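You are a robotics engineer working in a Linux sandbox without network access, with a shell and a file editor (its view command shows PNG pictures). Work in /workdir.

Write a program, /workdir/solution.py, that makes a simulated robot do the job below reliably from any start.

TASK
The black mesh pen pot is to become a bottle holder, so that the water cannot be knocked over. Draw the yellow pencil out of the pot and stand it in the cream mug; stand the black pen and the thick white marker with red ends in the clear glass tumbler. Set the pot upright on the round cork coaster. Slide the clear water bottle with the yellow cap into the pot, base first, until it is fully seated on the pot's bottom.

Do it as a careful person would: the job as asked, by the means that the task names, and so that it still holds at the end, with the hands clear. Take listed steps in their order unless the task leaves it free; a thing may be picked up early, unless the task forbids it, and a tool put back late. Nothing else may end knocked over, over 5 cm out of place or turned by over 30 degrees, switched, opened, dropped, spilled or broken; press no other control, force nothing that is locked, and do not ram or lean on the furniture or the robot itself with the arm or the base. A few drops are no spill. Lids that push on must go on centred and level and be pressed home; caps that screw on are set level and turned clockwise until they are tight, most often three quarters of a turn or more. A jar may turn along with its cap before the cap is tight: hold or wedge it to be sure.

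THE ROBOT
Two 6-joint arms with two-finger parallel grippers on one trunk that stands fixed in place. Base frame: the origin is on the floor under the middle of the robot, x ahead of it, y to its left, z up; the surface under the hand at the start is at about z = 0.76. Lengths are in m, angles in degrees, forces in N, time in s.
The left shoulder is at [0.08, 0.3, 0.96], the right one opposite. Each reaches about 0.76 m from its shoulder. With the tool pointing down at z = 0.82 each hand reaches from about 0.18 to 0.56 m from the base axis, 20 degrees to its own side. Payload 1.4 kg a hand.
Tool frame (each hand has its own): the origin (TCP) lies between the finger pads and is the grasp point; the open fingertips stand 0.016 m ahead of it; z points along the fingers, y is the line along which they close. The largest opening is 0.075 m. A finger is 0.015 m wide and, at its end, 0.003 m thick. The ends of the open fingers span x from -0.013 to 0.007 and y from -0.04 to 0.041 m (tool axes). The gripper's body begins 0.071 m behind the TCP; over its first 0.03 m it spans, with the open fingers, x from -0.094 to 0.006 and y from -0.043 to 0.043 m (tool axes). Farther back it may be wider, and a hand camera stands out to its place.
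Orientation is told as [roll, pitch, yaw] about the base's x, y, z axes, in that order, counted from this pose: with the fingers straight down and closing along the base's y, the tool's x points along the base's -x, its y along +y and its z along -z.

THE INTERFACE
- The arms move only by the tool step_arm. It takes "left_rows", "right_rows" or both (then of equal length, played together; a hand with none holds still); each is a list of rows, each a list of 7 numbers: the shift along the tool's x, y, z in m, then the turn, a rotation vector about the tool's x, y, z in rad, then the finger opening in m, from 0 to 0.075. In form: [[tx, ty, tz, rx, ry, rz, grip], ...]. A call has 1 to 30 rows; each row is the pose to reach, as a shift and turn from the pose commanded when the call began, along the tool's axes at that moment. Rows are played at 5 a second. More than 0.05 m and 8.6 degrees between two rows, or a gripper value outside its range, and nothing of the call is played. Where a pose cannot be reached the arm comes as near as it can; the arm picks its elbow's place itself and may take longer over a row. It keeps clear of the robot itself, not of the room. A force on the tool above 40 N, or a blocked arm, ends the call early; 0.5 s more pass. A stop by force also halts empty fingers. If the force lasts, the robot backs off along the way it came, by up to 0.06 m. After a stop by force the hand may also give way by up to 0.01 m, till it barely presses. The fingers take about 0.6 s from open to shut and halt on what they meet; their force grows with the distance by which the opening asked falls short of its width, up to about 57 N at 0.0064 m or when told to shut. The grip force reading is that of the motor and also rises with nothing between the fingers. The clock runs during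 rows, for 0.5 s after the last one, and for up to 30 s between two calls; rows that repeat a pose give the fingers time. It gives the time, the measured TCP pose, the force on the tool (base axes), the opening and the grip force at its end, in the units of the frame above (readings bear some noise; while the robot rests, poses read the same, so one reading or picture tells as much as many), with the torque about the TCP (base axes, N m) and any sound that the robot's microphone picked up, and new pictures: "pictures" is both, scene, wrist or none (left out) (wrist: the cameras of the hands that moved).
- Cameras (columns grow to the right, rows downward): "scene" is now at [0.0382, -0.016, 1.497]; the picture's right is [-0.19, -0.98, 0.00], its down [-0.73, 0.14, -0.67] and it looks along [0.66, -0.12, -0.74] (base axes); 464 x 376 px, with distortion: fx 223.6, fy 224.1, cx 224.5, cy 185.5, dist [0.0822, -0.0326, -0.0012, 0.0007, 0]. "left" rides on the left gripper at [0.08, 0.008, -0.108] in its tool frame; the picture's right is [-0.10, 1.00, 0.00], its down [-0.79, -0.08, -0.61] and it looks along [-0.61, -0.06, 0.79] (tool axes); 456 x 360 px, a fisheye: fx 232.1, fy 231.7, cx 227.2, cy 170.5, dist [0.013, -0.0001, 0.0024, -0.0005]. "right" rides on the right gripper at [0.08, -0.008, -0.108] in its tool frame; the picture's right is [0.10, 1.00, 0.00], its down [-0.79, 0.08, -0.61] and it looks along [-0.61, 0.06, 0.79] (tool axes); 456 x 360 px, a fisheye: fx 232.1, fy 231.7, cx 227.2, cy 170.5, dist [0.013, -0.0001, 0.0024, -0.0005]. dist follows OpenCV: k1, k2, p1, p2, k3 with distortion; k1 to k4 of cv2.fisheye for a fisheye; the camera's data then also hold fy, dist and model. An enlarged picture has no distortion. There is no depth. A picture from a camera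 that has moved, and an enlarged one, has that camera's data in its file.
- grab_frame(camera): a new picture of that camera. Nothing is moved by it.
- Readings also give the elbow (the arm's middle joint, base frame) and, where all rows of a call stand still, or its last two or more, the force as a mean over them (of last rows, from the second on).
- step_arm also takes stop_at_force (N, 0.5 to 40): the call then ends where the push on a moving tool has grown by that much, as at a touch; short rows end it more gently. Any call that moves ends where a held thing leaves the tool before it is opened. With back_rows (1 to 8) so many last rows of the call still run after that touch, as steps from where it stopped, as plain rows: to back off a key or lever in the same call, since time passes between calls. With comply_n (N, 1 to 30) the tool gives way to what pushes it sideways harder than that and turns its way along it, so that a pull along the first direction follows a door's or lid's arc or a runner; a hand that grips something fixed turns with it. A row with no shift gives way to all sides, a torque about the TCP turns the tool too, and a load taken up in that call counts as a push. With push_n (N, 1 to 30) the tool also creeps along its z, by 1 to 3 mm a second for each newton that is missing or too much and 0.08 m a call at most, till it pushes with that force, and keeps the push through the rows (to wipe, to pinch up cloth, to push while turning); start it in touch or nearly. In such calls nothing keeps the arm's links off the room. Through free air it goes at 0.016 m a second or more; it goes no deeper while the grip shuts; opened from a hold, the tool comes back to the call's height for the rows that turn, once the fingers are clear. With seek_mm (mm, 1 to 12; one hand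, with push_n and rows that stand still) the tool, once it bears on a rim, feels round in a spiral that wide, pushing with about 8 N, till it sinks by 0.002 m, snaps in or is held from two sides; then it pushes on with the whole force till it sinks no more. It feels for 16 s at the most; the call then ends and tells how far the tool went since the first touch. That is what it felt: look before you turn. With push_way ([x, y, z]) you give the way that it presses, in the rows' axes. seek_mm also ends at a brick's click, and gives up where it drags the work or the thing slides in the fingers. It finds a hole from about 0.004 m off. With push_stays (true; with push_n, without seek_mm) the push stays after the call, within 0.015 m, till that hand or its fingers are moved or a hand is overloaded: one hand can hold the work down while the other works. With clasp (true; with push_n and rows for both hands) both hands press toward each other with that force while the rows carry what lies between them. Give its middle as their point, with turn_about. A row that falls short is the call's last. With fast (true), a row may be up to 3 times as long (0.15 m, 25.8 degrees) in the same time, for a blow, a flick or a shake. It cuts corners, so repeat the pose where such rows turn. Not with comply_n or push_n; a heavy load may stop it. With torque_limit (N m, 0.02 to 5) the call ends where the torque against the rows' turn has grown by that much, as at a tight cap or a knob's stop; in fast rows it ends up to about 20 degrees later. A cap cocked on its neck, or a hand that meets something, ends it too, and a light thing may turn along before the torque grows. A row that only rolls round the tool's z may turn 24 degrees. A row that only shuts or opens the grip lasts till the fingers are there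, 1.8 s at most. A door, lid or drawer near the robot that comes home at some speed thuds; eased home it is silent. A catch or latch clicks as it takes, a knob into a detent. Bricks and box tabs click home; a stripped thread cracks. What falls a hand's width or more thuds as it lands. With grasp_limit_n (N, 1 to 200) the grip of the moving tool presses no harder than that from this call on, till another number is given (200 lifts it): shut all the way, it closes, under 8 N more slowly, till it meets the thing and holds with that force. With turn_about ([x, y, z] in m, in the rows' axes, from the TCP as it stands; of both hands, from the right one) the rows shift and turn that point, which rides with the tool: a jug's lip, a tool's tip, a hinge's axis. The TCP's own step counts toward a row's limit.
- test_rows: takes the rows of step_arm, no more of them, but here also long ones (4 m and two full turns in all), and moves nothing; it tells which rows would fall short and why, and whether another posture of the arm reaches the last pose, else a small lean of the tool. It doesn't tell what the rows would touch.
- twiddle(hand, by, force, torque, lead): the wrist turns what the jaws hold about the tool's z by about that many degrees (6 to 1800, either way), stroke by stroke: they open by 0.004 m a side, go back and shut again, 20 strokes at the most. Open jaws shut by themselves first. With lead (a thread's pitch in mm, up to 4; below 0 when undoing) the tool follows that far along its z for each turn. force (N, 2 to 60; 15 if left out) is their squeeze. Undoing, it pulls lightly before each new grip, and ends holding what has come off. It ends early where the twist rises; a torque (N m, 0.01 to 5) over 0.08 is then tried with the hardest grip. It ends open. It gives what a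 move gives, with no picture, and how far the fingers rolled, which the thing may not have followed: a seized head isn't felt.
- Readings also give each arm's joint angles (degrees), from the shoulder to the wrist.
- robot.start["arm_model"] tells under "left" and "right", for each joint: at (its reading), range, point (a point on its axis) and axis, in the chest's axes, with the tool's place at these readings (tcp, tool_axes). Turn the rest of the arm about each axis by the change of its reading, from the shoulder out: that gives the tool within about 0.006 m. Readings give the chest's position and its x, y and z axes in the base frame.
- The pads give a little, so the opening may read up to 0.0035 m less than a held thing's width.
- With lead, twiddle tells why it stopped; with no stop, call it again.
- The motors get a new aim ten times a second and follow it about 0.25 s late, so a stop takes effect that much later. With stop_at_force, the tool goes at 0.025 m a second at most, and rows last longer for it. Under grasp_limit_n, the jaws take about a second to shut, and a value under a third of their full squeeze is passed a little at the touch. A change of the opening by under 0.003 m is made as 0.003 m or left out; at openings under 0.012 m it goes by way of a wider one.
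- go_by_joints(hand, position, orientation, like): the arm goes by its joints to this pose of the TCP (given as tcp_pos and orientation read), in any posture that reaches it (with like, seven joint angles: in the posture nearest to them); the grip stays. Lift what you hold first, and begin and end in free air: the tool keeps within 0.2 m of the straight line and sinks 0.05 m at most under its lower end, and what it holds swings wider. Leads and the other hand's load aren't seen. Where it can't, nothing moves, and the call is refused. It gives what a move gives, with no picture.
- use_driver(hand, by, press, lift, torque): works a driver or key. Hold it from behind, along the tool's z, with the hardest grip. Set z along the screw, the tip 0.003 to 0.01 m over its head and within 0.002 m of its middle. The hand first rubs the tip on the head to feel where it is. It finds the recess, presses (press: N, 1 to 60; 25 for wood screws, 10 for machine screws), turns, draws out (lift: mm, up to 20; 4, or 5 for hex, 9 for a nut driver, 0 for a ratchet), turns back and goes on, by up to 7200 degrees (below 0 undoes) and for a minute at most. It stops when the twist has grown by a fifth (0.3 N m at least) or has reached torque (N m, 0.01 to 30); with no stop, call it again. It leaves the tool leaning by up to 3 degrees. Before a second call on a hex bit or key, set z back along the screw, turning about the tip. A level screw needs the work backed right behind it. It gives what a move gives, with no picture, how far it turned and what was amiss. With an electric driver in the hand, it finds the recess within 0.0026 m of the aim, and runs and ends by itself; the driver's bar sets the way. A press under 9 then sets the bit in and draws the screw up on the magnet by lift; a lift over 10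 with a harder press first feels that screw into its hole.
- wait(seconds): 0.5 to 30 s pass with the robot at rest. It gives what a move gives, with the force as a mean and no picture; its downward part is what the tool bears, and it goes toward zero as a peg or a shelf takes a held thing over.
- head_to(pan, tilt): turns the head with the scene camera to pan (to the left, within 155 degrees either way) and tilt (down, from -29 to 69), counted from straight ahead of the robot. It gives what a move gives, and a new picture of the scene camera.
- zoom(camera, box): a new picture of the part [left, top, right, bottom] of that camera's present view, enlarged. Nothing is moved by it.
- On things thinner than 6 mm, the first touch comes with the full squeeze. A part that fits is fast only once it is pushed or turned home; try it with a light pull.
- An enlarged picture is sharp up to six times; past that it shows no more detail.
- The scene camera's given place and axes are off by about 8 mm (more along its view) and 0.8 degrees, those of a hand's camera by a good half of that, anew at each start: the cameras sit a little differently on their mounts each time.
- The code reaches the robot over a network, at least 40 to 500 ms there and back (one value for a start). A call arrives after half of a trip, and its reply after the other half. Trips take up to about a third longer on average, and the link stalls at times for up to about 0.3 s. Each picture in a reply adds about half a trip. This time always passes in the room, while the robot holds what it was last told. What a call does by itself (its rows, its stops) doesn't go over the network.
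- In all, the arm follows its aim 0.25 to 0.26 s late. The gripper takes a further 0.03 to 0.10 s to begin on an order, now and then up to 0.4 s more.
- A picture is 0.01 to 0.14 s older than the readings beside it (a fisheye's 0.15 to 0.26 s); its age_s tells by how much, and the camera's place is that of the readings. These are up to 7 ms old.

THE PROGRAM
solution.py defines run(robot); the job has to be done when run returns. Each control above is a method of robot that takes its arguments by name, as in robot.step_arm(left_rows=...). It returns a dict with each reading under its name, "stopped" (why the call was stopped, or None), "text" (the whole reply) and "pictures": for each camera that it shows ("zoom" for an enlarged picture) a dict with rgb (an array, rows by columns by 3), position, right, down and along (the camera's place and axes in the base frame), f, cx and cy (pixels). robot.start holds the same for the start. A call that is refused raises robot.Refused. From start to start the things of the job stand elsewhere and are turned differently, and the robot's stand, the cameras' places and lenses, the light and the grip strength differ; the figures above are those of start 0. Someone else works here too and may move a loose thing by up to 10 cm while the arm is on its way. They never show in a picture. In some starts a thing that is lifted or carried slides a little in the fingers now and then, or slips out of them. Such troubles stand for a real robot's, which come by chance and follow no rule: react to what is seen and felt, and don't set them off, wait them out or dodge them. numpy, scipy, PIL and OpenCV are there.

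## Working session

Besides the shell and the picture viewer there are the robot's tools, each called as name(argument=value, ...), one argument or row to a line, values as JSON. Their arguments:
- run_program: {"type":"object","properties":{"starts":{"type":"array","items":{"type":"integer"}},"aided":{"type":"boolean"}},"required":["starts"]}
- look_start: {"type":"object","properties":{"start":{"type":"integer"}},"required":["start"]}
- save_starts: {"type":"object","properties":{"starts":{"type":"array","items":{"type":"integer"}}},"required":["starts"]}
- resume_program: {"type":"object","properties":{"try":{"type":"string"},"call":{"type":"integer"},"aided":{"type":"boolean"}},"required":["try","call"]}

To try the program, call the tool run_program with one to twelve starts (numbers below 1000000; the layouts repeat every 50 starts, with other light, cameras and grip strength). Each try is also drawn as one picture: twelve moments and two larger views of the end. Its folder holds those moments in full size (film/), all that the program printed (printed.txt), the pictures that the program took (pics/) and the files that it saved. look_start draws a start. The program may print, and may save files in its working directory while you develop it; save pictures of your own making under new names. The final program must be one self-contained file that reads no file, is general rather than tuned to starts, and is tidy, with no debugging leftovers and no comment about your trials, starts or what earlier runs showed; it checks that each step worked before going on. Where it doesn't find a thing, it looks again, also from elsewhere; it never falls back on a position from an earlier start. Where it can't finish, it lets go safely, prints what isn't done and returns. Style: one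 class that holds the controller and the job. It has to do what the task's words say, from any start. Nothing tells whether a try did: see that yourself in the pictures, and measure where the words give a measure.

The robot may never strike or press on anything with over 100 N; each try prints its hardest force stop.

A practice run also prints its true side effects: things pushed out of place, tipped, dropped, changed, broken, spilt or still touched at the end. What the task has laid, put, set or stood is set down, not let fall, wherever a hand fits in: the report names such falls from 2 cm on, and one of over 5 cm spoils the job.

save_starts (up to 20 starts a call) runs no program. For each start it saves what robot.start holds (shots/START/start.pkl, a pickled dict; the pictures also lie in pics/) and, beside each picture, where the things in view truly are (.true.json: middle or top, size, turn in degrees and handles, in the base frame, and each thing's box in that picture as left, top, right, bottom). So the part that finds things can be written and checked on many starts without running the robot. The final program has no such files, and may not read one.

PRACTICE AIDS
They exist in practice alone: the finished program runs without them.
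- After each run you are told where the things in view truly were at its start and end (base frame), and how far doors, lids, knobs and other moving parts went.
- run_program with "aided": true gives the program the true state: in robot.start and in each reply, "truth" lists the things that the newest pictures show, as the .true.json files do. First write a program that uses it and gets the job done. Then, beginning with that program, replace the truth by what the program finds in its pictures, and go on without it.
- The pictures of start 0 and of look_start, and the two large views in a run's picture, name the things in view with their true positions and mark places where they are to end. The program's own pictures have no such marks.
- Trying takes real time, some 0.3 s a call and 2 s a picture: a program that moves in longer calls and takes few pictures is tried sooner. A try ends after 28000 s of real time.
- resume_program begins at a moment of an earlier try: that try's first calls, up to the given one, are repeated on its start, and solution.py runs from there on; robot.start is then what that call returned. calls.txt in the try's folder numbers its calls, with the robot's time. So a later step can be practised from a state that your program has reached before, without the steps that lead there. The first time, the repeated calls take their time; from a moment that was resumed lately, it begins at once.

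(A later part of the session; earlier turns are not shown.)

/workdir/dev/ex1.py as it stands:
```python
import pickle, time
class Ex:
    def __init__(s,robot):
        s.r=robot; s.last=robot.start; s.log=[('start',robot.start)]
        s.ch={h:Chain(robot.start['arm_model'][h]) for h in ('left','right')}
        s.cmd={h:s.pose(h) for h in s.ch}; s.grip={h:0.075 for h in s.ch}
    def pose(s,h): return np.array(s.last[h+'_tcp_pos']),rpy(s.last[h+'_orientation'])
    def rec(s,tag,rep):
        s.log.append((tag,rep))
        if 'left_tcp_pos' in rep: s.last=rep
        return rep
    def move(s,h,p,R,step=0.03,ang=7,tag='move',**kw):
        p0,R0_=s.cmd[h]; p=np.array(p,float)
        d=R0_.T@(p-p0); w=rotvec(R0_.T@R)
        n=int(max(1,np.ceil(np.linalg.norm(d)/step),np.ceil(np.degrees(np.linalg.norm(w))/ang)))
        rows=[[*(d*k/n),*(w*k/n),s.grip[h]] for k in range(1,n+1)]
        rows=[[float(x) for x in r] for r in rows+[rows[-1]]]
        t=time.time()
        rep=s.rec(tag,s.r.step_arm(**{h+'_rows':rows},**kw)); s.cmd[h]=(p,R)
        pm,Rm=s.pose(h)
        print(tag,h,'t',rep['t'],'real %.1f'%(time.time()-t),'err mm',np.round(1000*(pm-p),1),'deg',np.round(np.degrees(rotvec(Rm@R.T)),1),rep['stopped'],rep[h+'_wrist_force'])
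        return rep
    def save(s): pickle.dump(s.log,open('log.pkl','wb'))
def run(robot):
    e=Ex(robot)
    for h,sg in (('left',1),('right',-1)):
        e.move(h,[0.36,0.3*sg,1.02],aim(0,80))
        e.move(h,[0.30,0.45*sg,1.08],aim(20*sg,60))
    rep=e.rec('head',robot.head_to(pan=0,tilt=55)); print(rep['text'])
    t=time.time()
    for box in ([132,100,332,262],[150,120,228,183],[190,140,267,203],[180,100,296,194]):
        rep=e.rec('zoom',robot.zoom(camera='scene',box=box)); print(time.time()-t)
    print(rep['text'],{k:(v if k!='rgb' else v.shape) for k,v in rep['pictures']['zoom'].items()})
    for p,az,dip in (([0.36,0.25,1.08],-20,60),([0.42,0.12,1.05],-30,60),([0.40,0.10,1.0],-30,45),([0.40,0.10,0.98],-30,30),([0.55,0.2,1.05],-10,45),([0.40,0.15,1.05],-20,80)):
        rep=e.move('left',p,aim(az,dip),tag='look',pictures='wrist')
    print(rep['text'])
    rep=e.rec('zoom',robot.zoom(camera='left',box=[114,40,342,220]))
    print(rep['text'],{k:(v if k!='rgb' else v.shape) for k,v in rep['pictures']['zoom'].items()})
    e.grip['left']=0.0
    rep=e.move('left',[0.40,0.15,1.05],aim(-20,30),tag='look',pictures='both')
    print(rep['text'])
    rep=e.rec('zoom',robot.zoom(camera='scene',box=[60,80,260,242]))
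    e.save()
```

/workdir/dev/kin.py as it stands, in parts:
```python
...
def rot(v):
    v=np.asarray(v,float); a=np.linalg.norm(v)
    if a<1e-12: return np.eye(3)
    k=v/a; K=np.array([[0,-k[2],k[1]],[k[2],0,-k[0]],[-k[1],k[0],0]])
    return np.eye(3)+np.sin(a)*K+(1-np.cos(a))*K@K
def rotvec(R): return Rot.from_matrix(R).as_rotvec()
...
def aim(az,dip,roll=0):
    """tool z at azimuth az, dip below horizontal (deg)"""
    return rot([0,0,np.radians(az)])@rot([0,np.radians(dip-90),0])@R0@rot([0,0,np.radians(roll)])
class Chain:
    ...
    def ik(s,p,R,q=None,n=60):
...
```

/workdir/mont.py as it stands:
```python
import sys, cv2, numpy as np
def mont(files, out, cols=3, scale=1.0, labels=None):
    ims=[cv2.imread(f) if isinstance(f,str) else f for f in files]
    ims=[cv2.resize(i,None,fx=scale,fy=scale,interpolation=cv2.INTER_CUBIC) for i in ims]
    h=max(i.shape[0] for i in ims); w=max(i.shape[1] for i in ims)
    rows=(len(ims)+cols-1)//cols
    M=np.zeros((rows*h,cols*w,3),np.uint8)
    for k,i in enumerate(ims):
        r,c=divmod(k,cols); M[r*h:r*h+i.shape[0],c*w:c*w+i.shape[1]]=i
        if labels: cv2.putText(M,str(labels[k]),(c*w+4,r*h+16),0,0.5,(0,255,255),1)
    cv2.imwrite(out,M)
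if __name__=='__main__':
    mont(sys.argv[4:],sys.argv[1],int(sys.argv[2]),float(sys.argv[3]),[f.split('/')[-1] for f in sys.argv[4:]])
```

View /workdir/runs/003_start0/film.png

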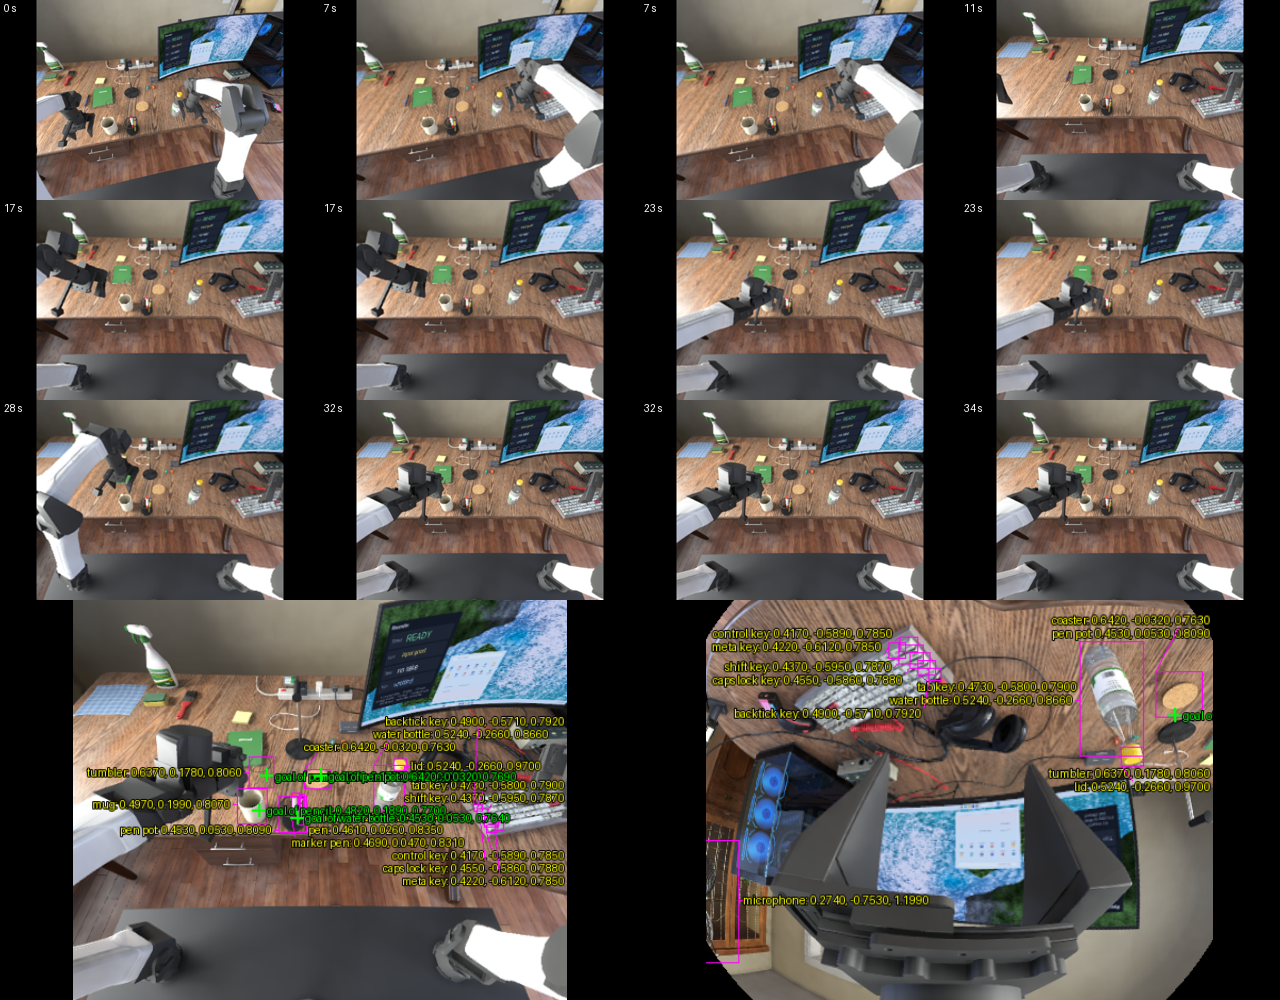

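```bash
cd /workdir; P=runs/003_start0/pics; python3 mont.py view/a.png 2 1.7 $P/007_zoom.png $P/008_zoom.png $P/009_zoom.png $P/010_zoom.png;  python3 mont.py view/b.png 3 1.3 $P/01[134578]_left.png $P/020_zoom.png $P/021_left.png $P/022_zoom.png; cat $P/007_zoom.json $P/008_zoom.json
```

```text
{"position": [0.0321, 0.0, 1.487], "right": [-0.0002, -1.0, 0.0], "down": [-0.8192, 0.0002, -0.5735], "along": [0.5735, -0.0001, -0.8192], "f": 526.8, "cx": 215.1, "cy": 200.1, "age_s": 0.115}{"position": [0.0321, 0.0, 1.487], "right": [-0.0002, -1.0, 0.0], "down": [-0.8192, 0.0002, -0.5735], "along": [0.5735, -0.0001, -0.8192], "f": 1340.4, "cx": 442.8, "cy": 391.9, "age_s": 0.12}
```

View /workdir/view/a.png

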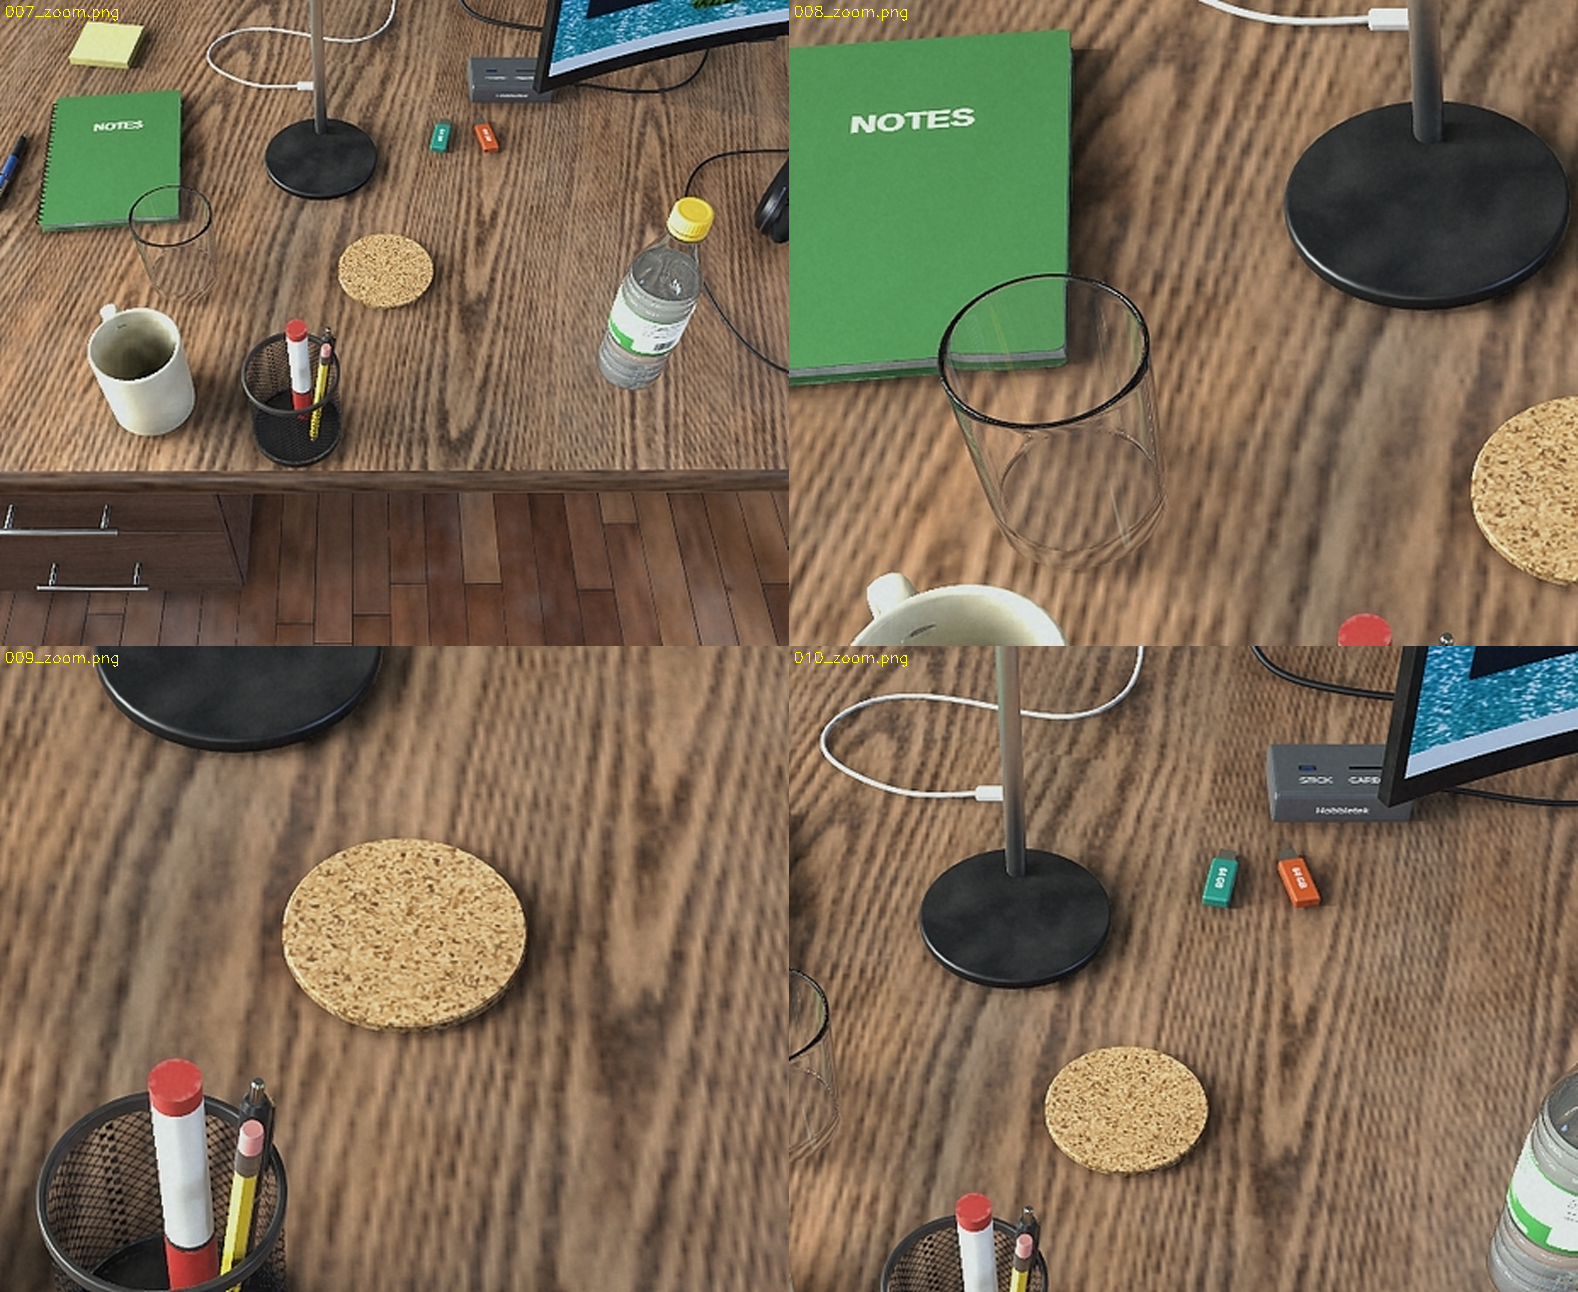

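View /workdir/view/b.png

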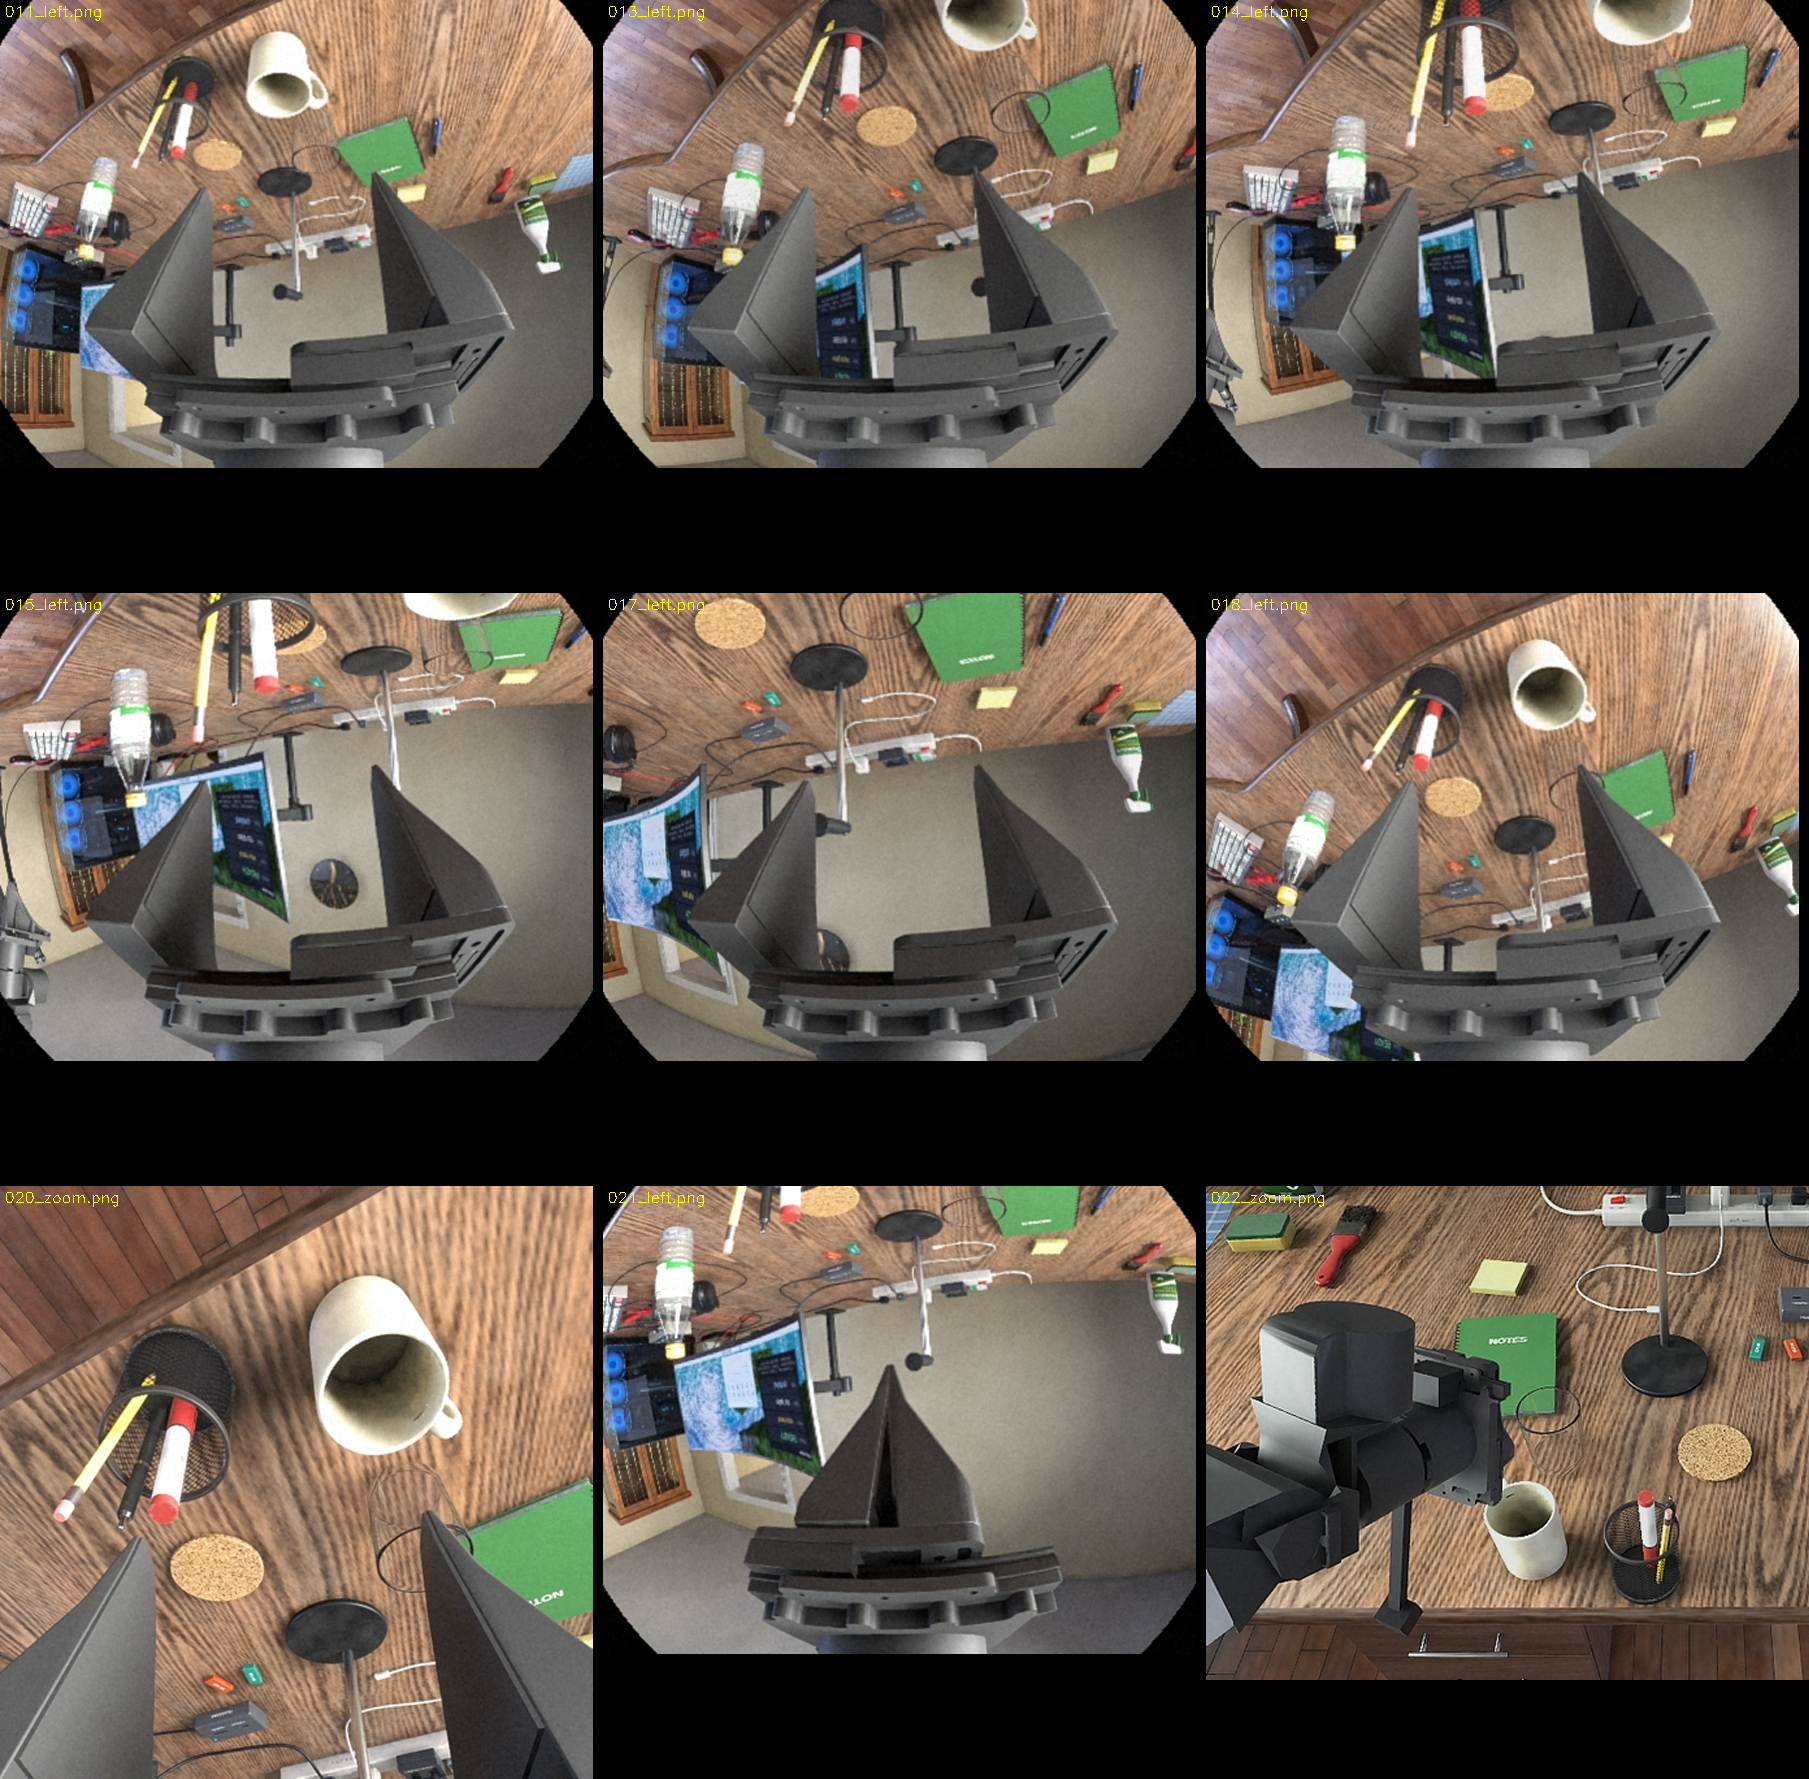

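```bash
cd /workdir; python3 - <<'E'
s=open('dev/ex1.py').read()
open('dev/exbase.py','w').write(s[:s.index('def run(robot)')].replace("        print(tag,h,","        if s.verbose: print(tag,h,").replace("class Ex:","class Ex:\n    verbose=False"))
E
cat > dev/ex2.py <<'E'
def run(robot):
    e=Ex(robot)
    for h,sg in (('left',1),('right',-1)):
        e.move(h,[0.36,0.3*sg,1.02],aim(0,80))
        e.move(h,[0.30,0.45*sg,1.08],aim(20*sg,60))
    rep=e.rec('head',robot.head_to(pan=0,tilt=50))
    P=rep['pictures']['scene']; H,W=P['rgb'].shape[:2]
    f=P['f']; cx,cy=P['cx'],P['cy']
    for i in (-1,0,1):
        for j in (0,1):
            u=cx+i*0.50*f; v=cy+(-0.22+0.42*j)*f
            w=0.28*f; hh=w*H/W
            e.rec('map',robot.zoom(camera='scene',box=[int(u-w),int(v-hh),int(u+w),int(v+hh)]))
    rng=np.random.default_rng(1)
    for h,sg in (('left',1),('right',-1)):
        C=e.ch[h]; n=0
        e.move(h,[0.40,0.3*sg,1.08],aim(0,50),tag='look',pictures='wrist')
        while n<22:
            p=np.array([rng.uniform(0.35,0.7),sg*rng.uniform(-0.1,0.35),rng.uniform(1.02,1.09)+(0.02 if sg<0 else 0)])
            az=np.degrees(np.arctan2(p[1]-0.3*sg,p[0]-0.06))+rng.uniform(-30,30); dip=rng.uniform(25,70)
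            if dip<36: p[2]+=0.02
            R=aim(az,dip)
            p0,Rr=e.cmd[h]; ok=True; q=None
            for t in np.linspace(0,1,6):
                q,err=C.ik(p0+(p-p0)*t,Rr@rot(t*rotvec(Rr.T@R)),q)
                ok&=err<1e-3 and q[2]>0.4
            if not ok: continue
            e.move(h,p,R,tag='look',pictures='wrist'); n+=1
        p=np.array([0.42,0.2*sg,1.06]); R=aim(-15*sg,55)
        for d,da,dd in (([0.03,0,0],0,0),([-0.03,0,0],0,0),([0,0.03,0],0,0),([0,-0.03,0],0,0),([0,0,0.03],0,0),([0,0,-0.02],0,0),([0,0,0],10,0),([0,0,0],-10,0)):
            e.move(h,p+d,aim(-15*sg+da,55+dd)); e.move(h,p,R,tag='look',pictures='wrist')
        e.move(h,[0.30,0.45*sg,1.08],aim(20*sg,60))
    e.save()
E
cat dev/kin.py dev/exbase.py dev/ex2.py > solution.py
```

```text
(no output)
```

run_program(
  starts=[0,1],
  aided=true,
)

```text
start 0: the program ran to its end; ended at 216 s after 91 calls; force stops 0; side effects: none; picture: runs/004_start0/film.png
truly, at the start (base frame, m): pencil middle [0.432, 0.029, 0.849], turned 48.0 degrees; mug middle [0.497, 0.199, 0.807], turned 33.0 degrees; marker pen middle [0.469, 0.047, 0.831], turned -86.0 degrees; tumbler middle [0.637, 0.178, 0.806], turned -93.0 degrees; pen middle [0.461, 0.026, 0.835], turned 103.0 degrees; pen pot middle [0.453, 0.053, 0.809], turned 168.0 degrees; coaster middle [0.642, -0.032, 0.763], turned 167.0 degrees; water bottle middle [0.524, -0.266, 0.866], turned 167.0 degrees; lid middle [0.524, -0.266, 0.97], turned 167.0 degrees; backtick key middle [0.49, -0.571, 0.792], slid to -0.0 (shut 0.0, open 0.004); escape key middle [0.514, -0.566, 0.795], slid to -0.0 (shut 0.0, open 0.004); tab key middle [0.473, -0.58, 0.79], slid to -0.0 (shut 0.0, open 0.004);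 control key middle [0.417, -0.589, 0.785], slid to -0.0 (shut 0.0, open 0.004); caps lock key middle [0.455, -0.586, 0.788], slid to -0.0 (shut 0.0, open 0.004); shift key middle [0.437, -0.595, 0.787], slid to -0.0 (shut 0.0, open 0.004); one key middle [0.494, -0.59, 0.792], slid to -0.0 (shut 0.0, open 0.004)
truly, at the end (base frame, m): pencil middle [0.432, 0.029, 0.849], turned 48.0 degrees; mug middle [0.497, 0.199, 0.807], turned 33.0 degrees; marker pen middle [0.469, 0.047, 0.831], turned -86.0 degrees; tumbler middle [0.637, 0.178, 0.806], turned -93.0 degrees; pen middle [0.461, 0.026, 0.835], turned 103.0 degrees; pen pot middle [0.453, 0.053, 0.809], turned 168.0 degrees; coaster middle [0.642, -0.032, 0.763], turned 167.0 degrees; water bottle middle [0.524, -0.266, 0.866], turned 167.0 degrees; lid middle [0.524, -0.266, 0.97], turned 167.0 degrees; microphone middle [0.274, -0.753, 1.199], turned to -0.0 degrees (shut -90.0, open 90.0); control key middle [0.417, -0.589, 0.785], slid to -0.0 (shut 0.0, open 0.004); shift key middle [0.437, -0.595, 0.787], slid to -0.0 (shut 0.0, open 0.004); caps lock key middle [0.455, -0.586, 0.788], slid to -0.0 (shut 0.0, open 0.004); meta key middle [0.422, -0.612, 0.785], slid to -0.0 (shut 0.0, open 0.004); tab key middle [0.473, -0.58, 0.79], slid to -0.0 (shut 0.0, open 0.004); backtick key middle [0.49, -0.571, 0.792], slid to -0.0 (shut 0.0, open 0.004)
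truly, parts that move: backtick key slides from 0 (shut) to 4 (open) mm: -0 at the start, -0 to -0 on the way, -0 at the end; escape key slides from 0 (shut) to 4 (open) mm: -0 at the start, -0 to -0 on the way, -0 at the end; tab key slides from 0 (shut) to 4 (open) mm: -0 at the start, -0 to -0 on the way, -0 at the end; control key slides from 0 (shut) to 4 (open) mm: -0 at the start, -0 to -0 on the way, -0 at the end; caps lock key slides from 0 (shut) to 4 (open) mm: -0 at the start, -0 to -0 on the way, -0 at the end; shift key slides from 0 (shut) to 4 (open) mm: -0 at the start, -0 to -0 on the way, -0 at the end; one key slides from 0 (shut) to 4 (open) mm: -0 at the start, -0 to -0 on the way, -0 at the end; meta key slides from 0 (shut) to 4 (open) mm: -0 at the start, -0 to -0 on the way, -0 at the end

start 1: the program ran to its end; ended at 196 s after 91 calls; force stops 0; side effects: none; picture: runs/004_start1/film.png
truly, at the start (base frame, m): pencil middle [0.492, 0.098, 0.849], turned -145.0 degrees; mug middle [0.458, 0.309, 0.807], turned -110.0 degrees; marker pen middle [0.452, 0.089, 0.831], turned 80.0 degrees; tumbler middle [0.659, 0.132, 0.806], turned 33.0 degrees; pen middle [0.465, 0.108, 0.835], turned -90.0 degrees; pen pot middle [0.466, 0.08, 0.809], turned -26.0 degrees; coaster middle [0.609, -0.024, 0.763], turned -102.0 degrees; water bottle middle [0.586, -0.176, 0.866], turned -36.0 degrees; lid middle [0.586, -0.176, 0.97], turned -36.0 degrees; backtick key middle [0.49, -0.521, 0.792], slid to -0.0 (shut 0.0, open 0.004); tab key middle [0.473, -0.53, 0.79], slid to -0.0 (shut 0.0, open 0.004); control key middle [0.417, -0.539, 0.785], slid to -0.0 (shut 0.0, open 0.004); escape key middle [0.514, -0.516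, 0.795], slid to -0.0 (shut 0.0, open 0.004); caps lock key middle [0.455, -0.536, 0.788], slid to -0.0 (shut 0.0, open 0.004); shift key middle [0.437, -0.545, 0.787], slid to -0.0 (shut 0.0, open 0.004); one key middle [0.494, -0.54, 0.792], slid to -0.0 (shut 0.0, open 0.004)
truly, at the end (base frame, m): pencil middle [0.492, 0.098, 0.849], turned -145.0 degrees; mug middle [0.458, 0.309, 0.807], turned -110.0 degrees; marker pen middle [0.452, 0.089, 0.831], turned 80.0 degrees; tumbler middle [0.659, 0.132, 0.806], turned 33.0 degrees; pen middle [0.465, 0.108, 0.835], turned -90.0 degrees; pen pot middle [0.466, 0.08, 0.809], turned -26.0 degrees; coaster middle [0.609, -0.024, 0.763], turned -102.0 degrees; water bottle middle [0.586, -0.176, 0.866], turned -36.0 degrees; microphone middle [0.274, -0.703, 1.199], turned to -0.0 degrees (shut -90.0, open 90.0); control key middle [0.417, -0.539, 0.785], slid to -0.0 (shut 0.0, open 0.004); shift key middle [0.437, -0.545, 0.787], slid to -0.0 (shut 0.0, open 0.004); meta key middle [0.422, -0.562, 0.785], slid to -0.0 (shut 0.0, open 0.004); caps lock key middle [0.455, -0.536, 0.788], slid to -0.0 (shut 0.0, open 0.004); tab key middle [0.473, -0.53, 0.79], slid to -0.0 (shut 0.0, open 0.004); alt key middle [0.426, -0.586, 0.785], slid to -0.0 (shut 0.0, open 0.004); z key middle [0.444, -0.575, 0.787], slid to -0.0 (shut 0.0, open 0.004)
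truly, parts that move: backtick key slides from 0 (shut) to 4 (open) mm: -0 at the start, -0 to -0 on the way, -0 at the end; tab key slides from 0 (shut) to 4 (open) mm: -0 at the start, -0 to -0 on the way, -0 at the end; control key slides from 0 (shut) to 4 (open) mm: -0 at the start, -0 to -0 on the way, -0 at the end; escape key slides from 0 (shut) to 4 (open) mm: -0 at the start, -0 to -0 on the way, -0 at the end; caps lock key slides from 0 (shut) to 4 (open) mm: -0 at the start, -0 to -0 on the way, -0 at the end; shift key slides from 0 (shut) to 4 (open) mm: -0 at the start, -0 to -0 on the way, -0 at the end; one key slides from 0 (shut) to 4 (open) mm: -0 at the start, -0 to -0 on the way, -0 at the end; meta key slides from 0 (shut) to 4 (open) mm: -0 at the start, -0 to -0 on the way, -0 at the end
```

```bash
cd /workdir; cat > dev/cam.py <<'E'
import cv2, numpy as np
TABLE=0.76
class View:
    """A picture with its camera."""
    def __init__(s,pic):
        s.rgb=pic['rgb']; s.p=np.array(pic['position'],float)
        M=np.array([pic['right'],pic['down'],pic['along']],float).T
        U,_,Vt=np.linalg.svd(M); s.R=U@Vt
        s.f=np.array([pic['f'],pic.get('fy',pic['f'])]); s.c=np.array([pic['cx'],pic['cy']])
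        s.k=np.array(pic['dist'],float) if 'dist' in pic else None; s.model=pic.get('model')
    def lens(s,X):
        X=np.asarray(X,float)
        if s.model=='fisheye':
            r=np.maximum(np.hypot(X[...,0],X[...,1]),1e-12); t=np.arctan2(r,X[...,2]); t2=t*t
            d=t*(1+t2*(s.k[0]+t2*(s.k[1]+t2*(s.k[2]+t2*s.k[3]))))
            xy=X[...,:2]*(d/r)[...,None]
        else:
            xy=X[...,:2]/np.maximum(X[...,2:],1e-6)
            if s.model=='radial':
                x,y=xy[...,0],xy[...,1]; r2=x*x+y*y; k=s.k; g=1+r2*(k[0]+r2*(k[1]+r2*k[4]))
                xy=np.stack([x*g+2*k[2]*x*y+k[3]*(r2+2*x*x),y*g+k[2]*(r2+2*y*y)+2*k[3]*x*y],-1)
        return xy*s.f+s.c
    def unlens(s,uv):
        xy=(np.asarray(uv,float)-s.c)/s.f
        if s.model=='fisheye':
            d=np.maximum(np.hypot(xy[...,0],xy[...,1]),1e-12); t=d.copy()
            for _ in range(4):
                t2=t*t; t=d/(1+t2*(s.k[0]+t2*(s.k[1]+t2*(s.k[2]+t2*s.k[3]))))
            return np.concatenate([xy*(np.sin(t)/d)[...,None],np.cos(t)[...,None]],-1)
        X=np.concatenate([xy,np.ones_like(xy[...,:1])],-1)
        return X/np.linalg.norm(X,axis=-1,keepdims=True)
    def project(s,P): return s.lens((np.asarray(P)-s.p)@s.R)
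    def rays(s,uv): return s.unlens(uv)@s.R.T
    def hit(s,uv,z):
        d=s.rays(uv); return s.p+d*((z-s.p[2])/d[...,2:])
def mosaic(pics,f=760):
    vs=[View(p) for p in pics]
    lo=np.min([(0-v.c)/v.f for v in vs],0); hi=np.max([(np.array(v.rgb.shape[1::-1])-1-v.c)/v.f for v in vs],0)
    W,H=((hi-lo)*f).astype(int); c=-lo*f
    acc=np.zeros((H,W,3),np.float32); wt=np.zeros((H,W),np.float32)
    for v in vs:
        h,w=v.rgb.shape[:2]; k=f/v.f[0]
        M=np.array([[k,0,c[0]-k*v.c[0]],[0,k,c[1]-k*v.c[1]]])
        e=np.minimum.outer(np.minimum(np.arange(h),np.arange(h)[::-1]),np.minimum(np.arange(w),np.arange(w)[::-1])).astype(np.float32)
        e=cv2.warpAffine(np.minimum(e,16)**2,M,(W,H))
        acc+=cv2.warpAffine(v.rgb.astype(np.float32),M,(W,H),flags=cv2.INTER_CUBIC,borderMode=cv2.BORDER_REPLICATE)*e[...,None]; wt+=e
    m=View(pics[0]); m.rgb=np.clip(acc/np.maximum(wt,1e-6)[...,None],0,255).astype(np.uint8); m.f=np.array([f,f],float); m.c=c
    return m
E
cat > dev/t1.py <<'E'
import sys,pickle; sys.path[:0]=['dev','.']
from kin import *; from cam import *
for r in ['004_start0','004_start1']:
    L=pickle.load(open(f'runs/{r}/log.pkl','rb'))
    pics=[x['pictures']['zoom'] for t,x in L if t=='map']
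    print([(p['f'],p['cx'],p['cy'],p['rgb'].shape) for p in pics])
    m=mosaic(pics); cv2.imwrite(f'view/m{r[-1]}.png',m.rgb[...,::-1]); print(m.rgb.shape)
    print(m.hit([[0,0],[m.rgb.shape[1],0],[0,m.rgb.shape[0]],m.rgb.shape[1::-1]],0.76))
print([x for t,x in L if t=='map'][1].keys(), [x for t,x in L if t=='map'][1]['truth'][:2])
E
python3 dev/t1.py; python3 mont.py view/a.png 1 1 view/m0.png view/m1.png
```

```text
[(850.8, 645.2, 374.1, (380, 464, 3)), (855.6, 647.9, 24.6, (380, 464, 3)), (828.9, 233.8, 370.1, (380, 464, 3)), (828.9, 233.8, 29.2, (380, 464, 3)), (850.8, -176.8, 374.1, (380, 464, 3)), (855.6, -179.2, 24.6, (380, 464, 3))]
(660, 1147, 3)
[[ 1.55489637  1.16278469  0.76      ]
 [ 1.55070933 -1.15724977  0.76      ]
 [ 0.2661545   0.53639773  0.76      ]
 [ 0.26421008 -0.53234826  0.76      ]]
[(856.2, 649.0, 377.4, (380, 464, 3)), (853.2, 647.7, 22.9, (380, 464, 3)), (831.6, 234.1, 372.8, (380, 464, 3)), (831.6, 234.1, 26.6, (380, 464, 3)), (856.2, -180.3, 377.4, (380, 464, 3)), (854.0, -179.3, 22.9, (380, 464, 3))]
(662, 1148, 3)
[[ 1.55022798  1.16651315  0.76      ]
 [ 1.55206641 -1.15201883  0.76      ]
 [ 0.2625707   0.53720668  0.76      ]
 [ 0.26341564 -0.53116615  0.76      ]]
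dict_keys(['stopped', 'text', '4.20 times; it has an f, cx and cy of its own', 'truth', 'pictures']) [{'name': 'pencil', 'centre': [0.492, 0.098, 0.849], 'size': [0.172, 0.008, 0.008], 'yaw': -145.0, 'tilt': 96, 'foot_top_z': [0.763, 0.935]}, {'name': 'mug', 'centre': [0.458, 0.309, 0.807], 'size': [0.116, 0.078, 0.095], 'yaw': -110.0, 'tilt': 0, 'foot_top_z': [0.76, 0.855], 'handles': [[0.44, 0.259, 0.815]]}]
```

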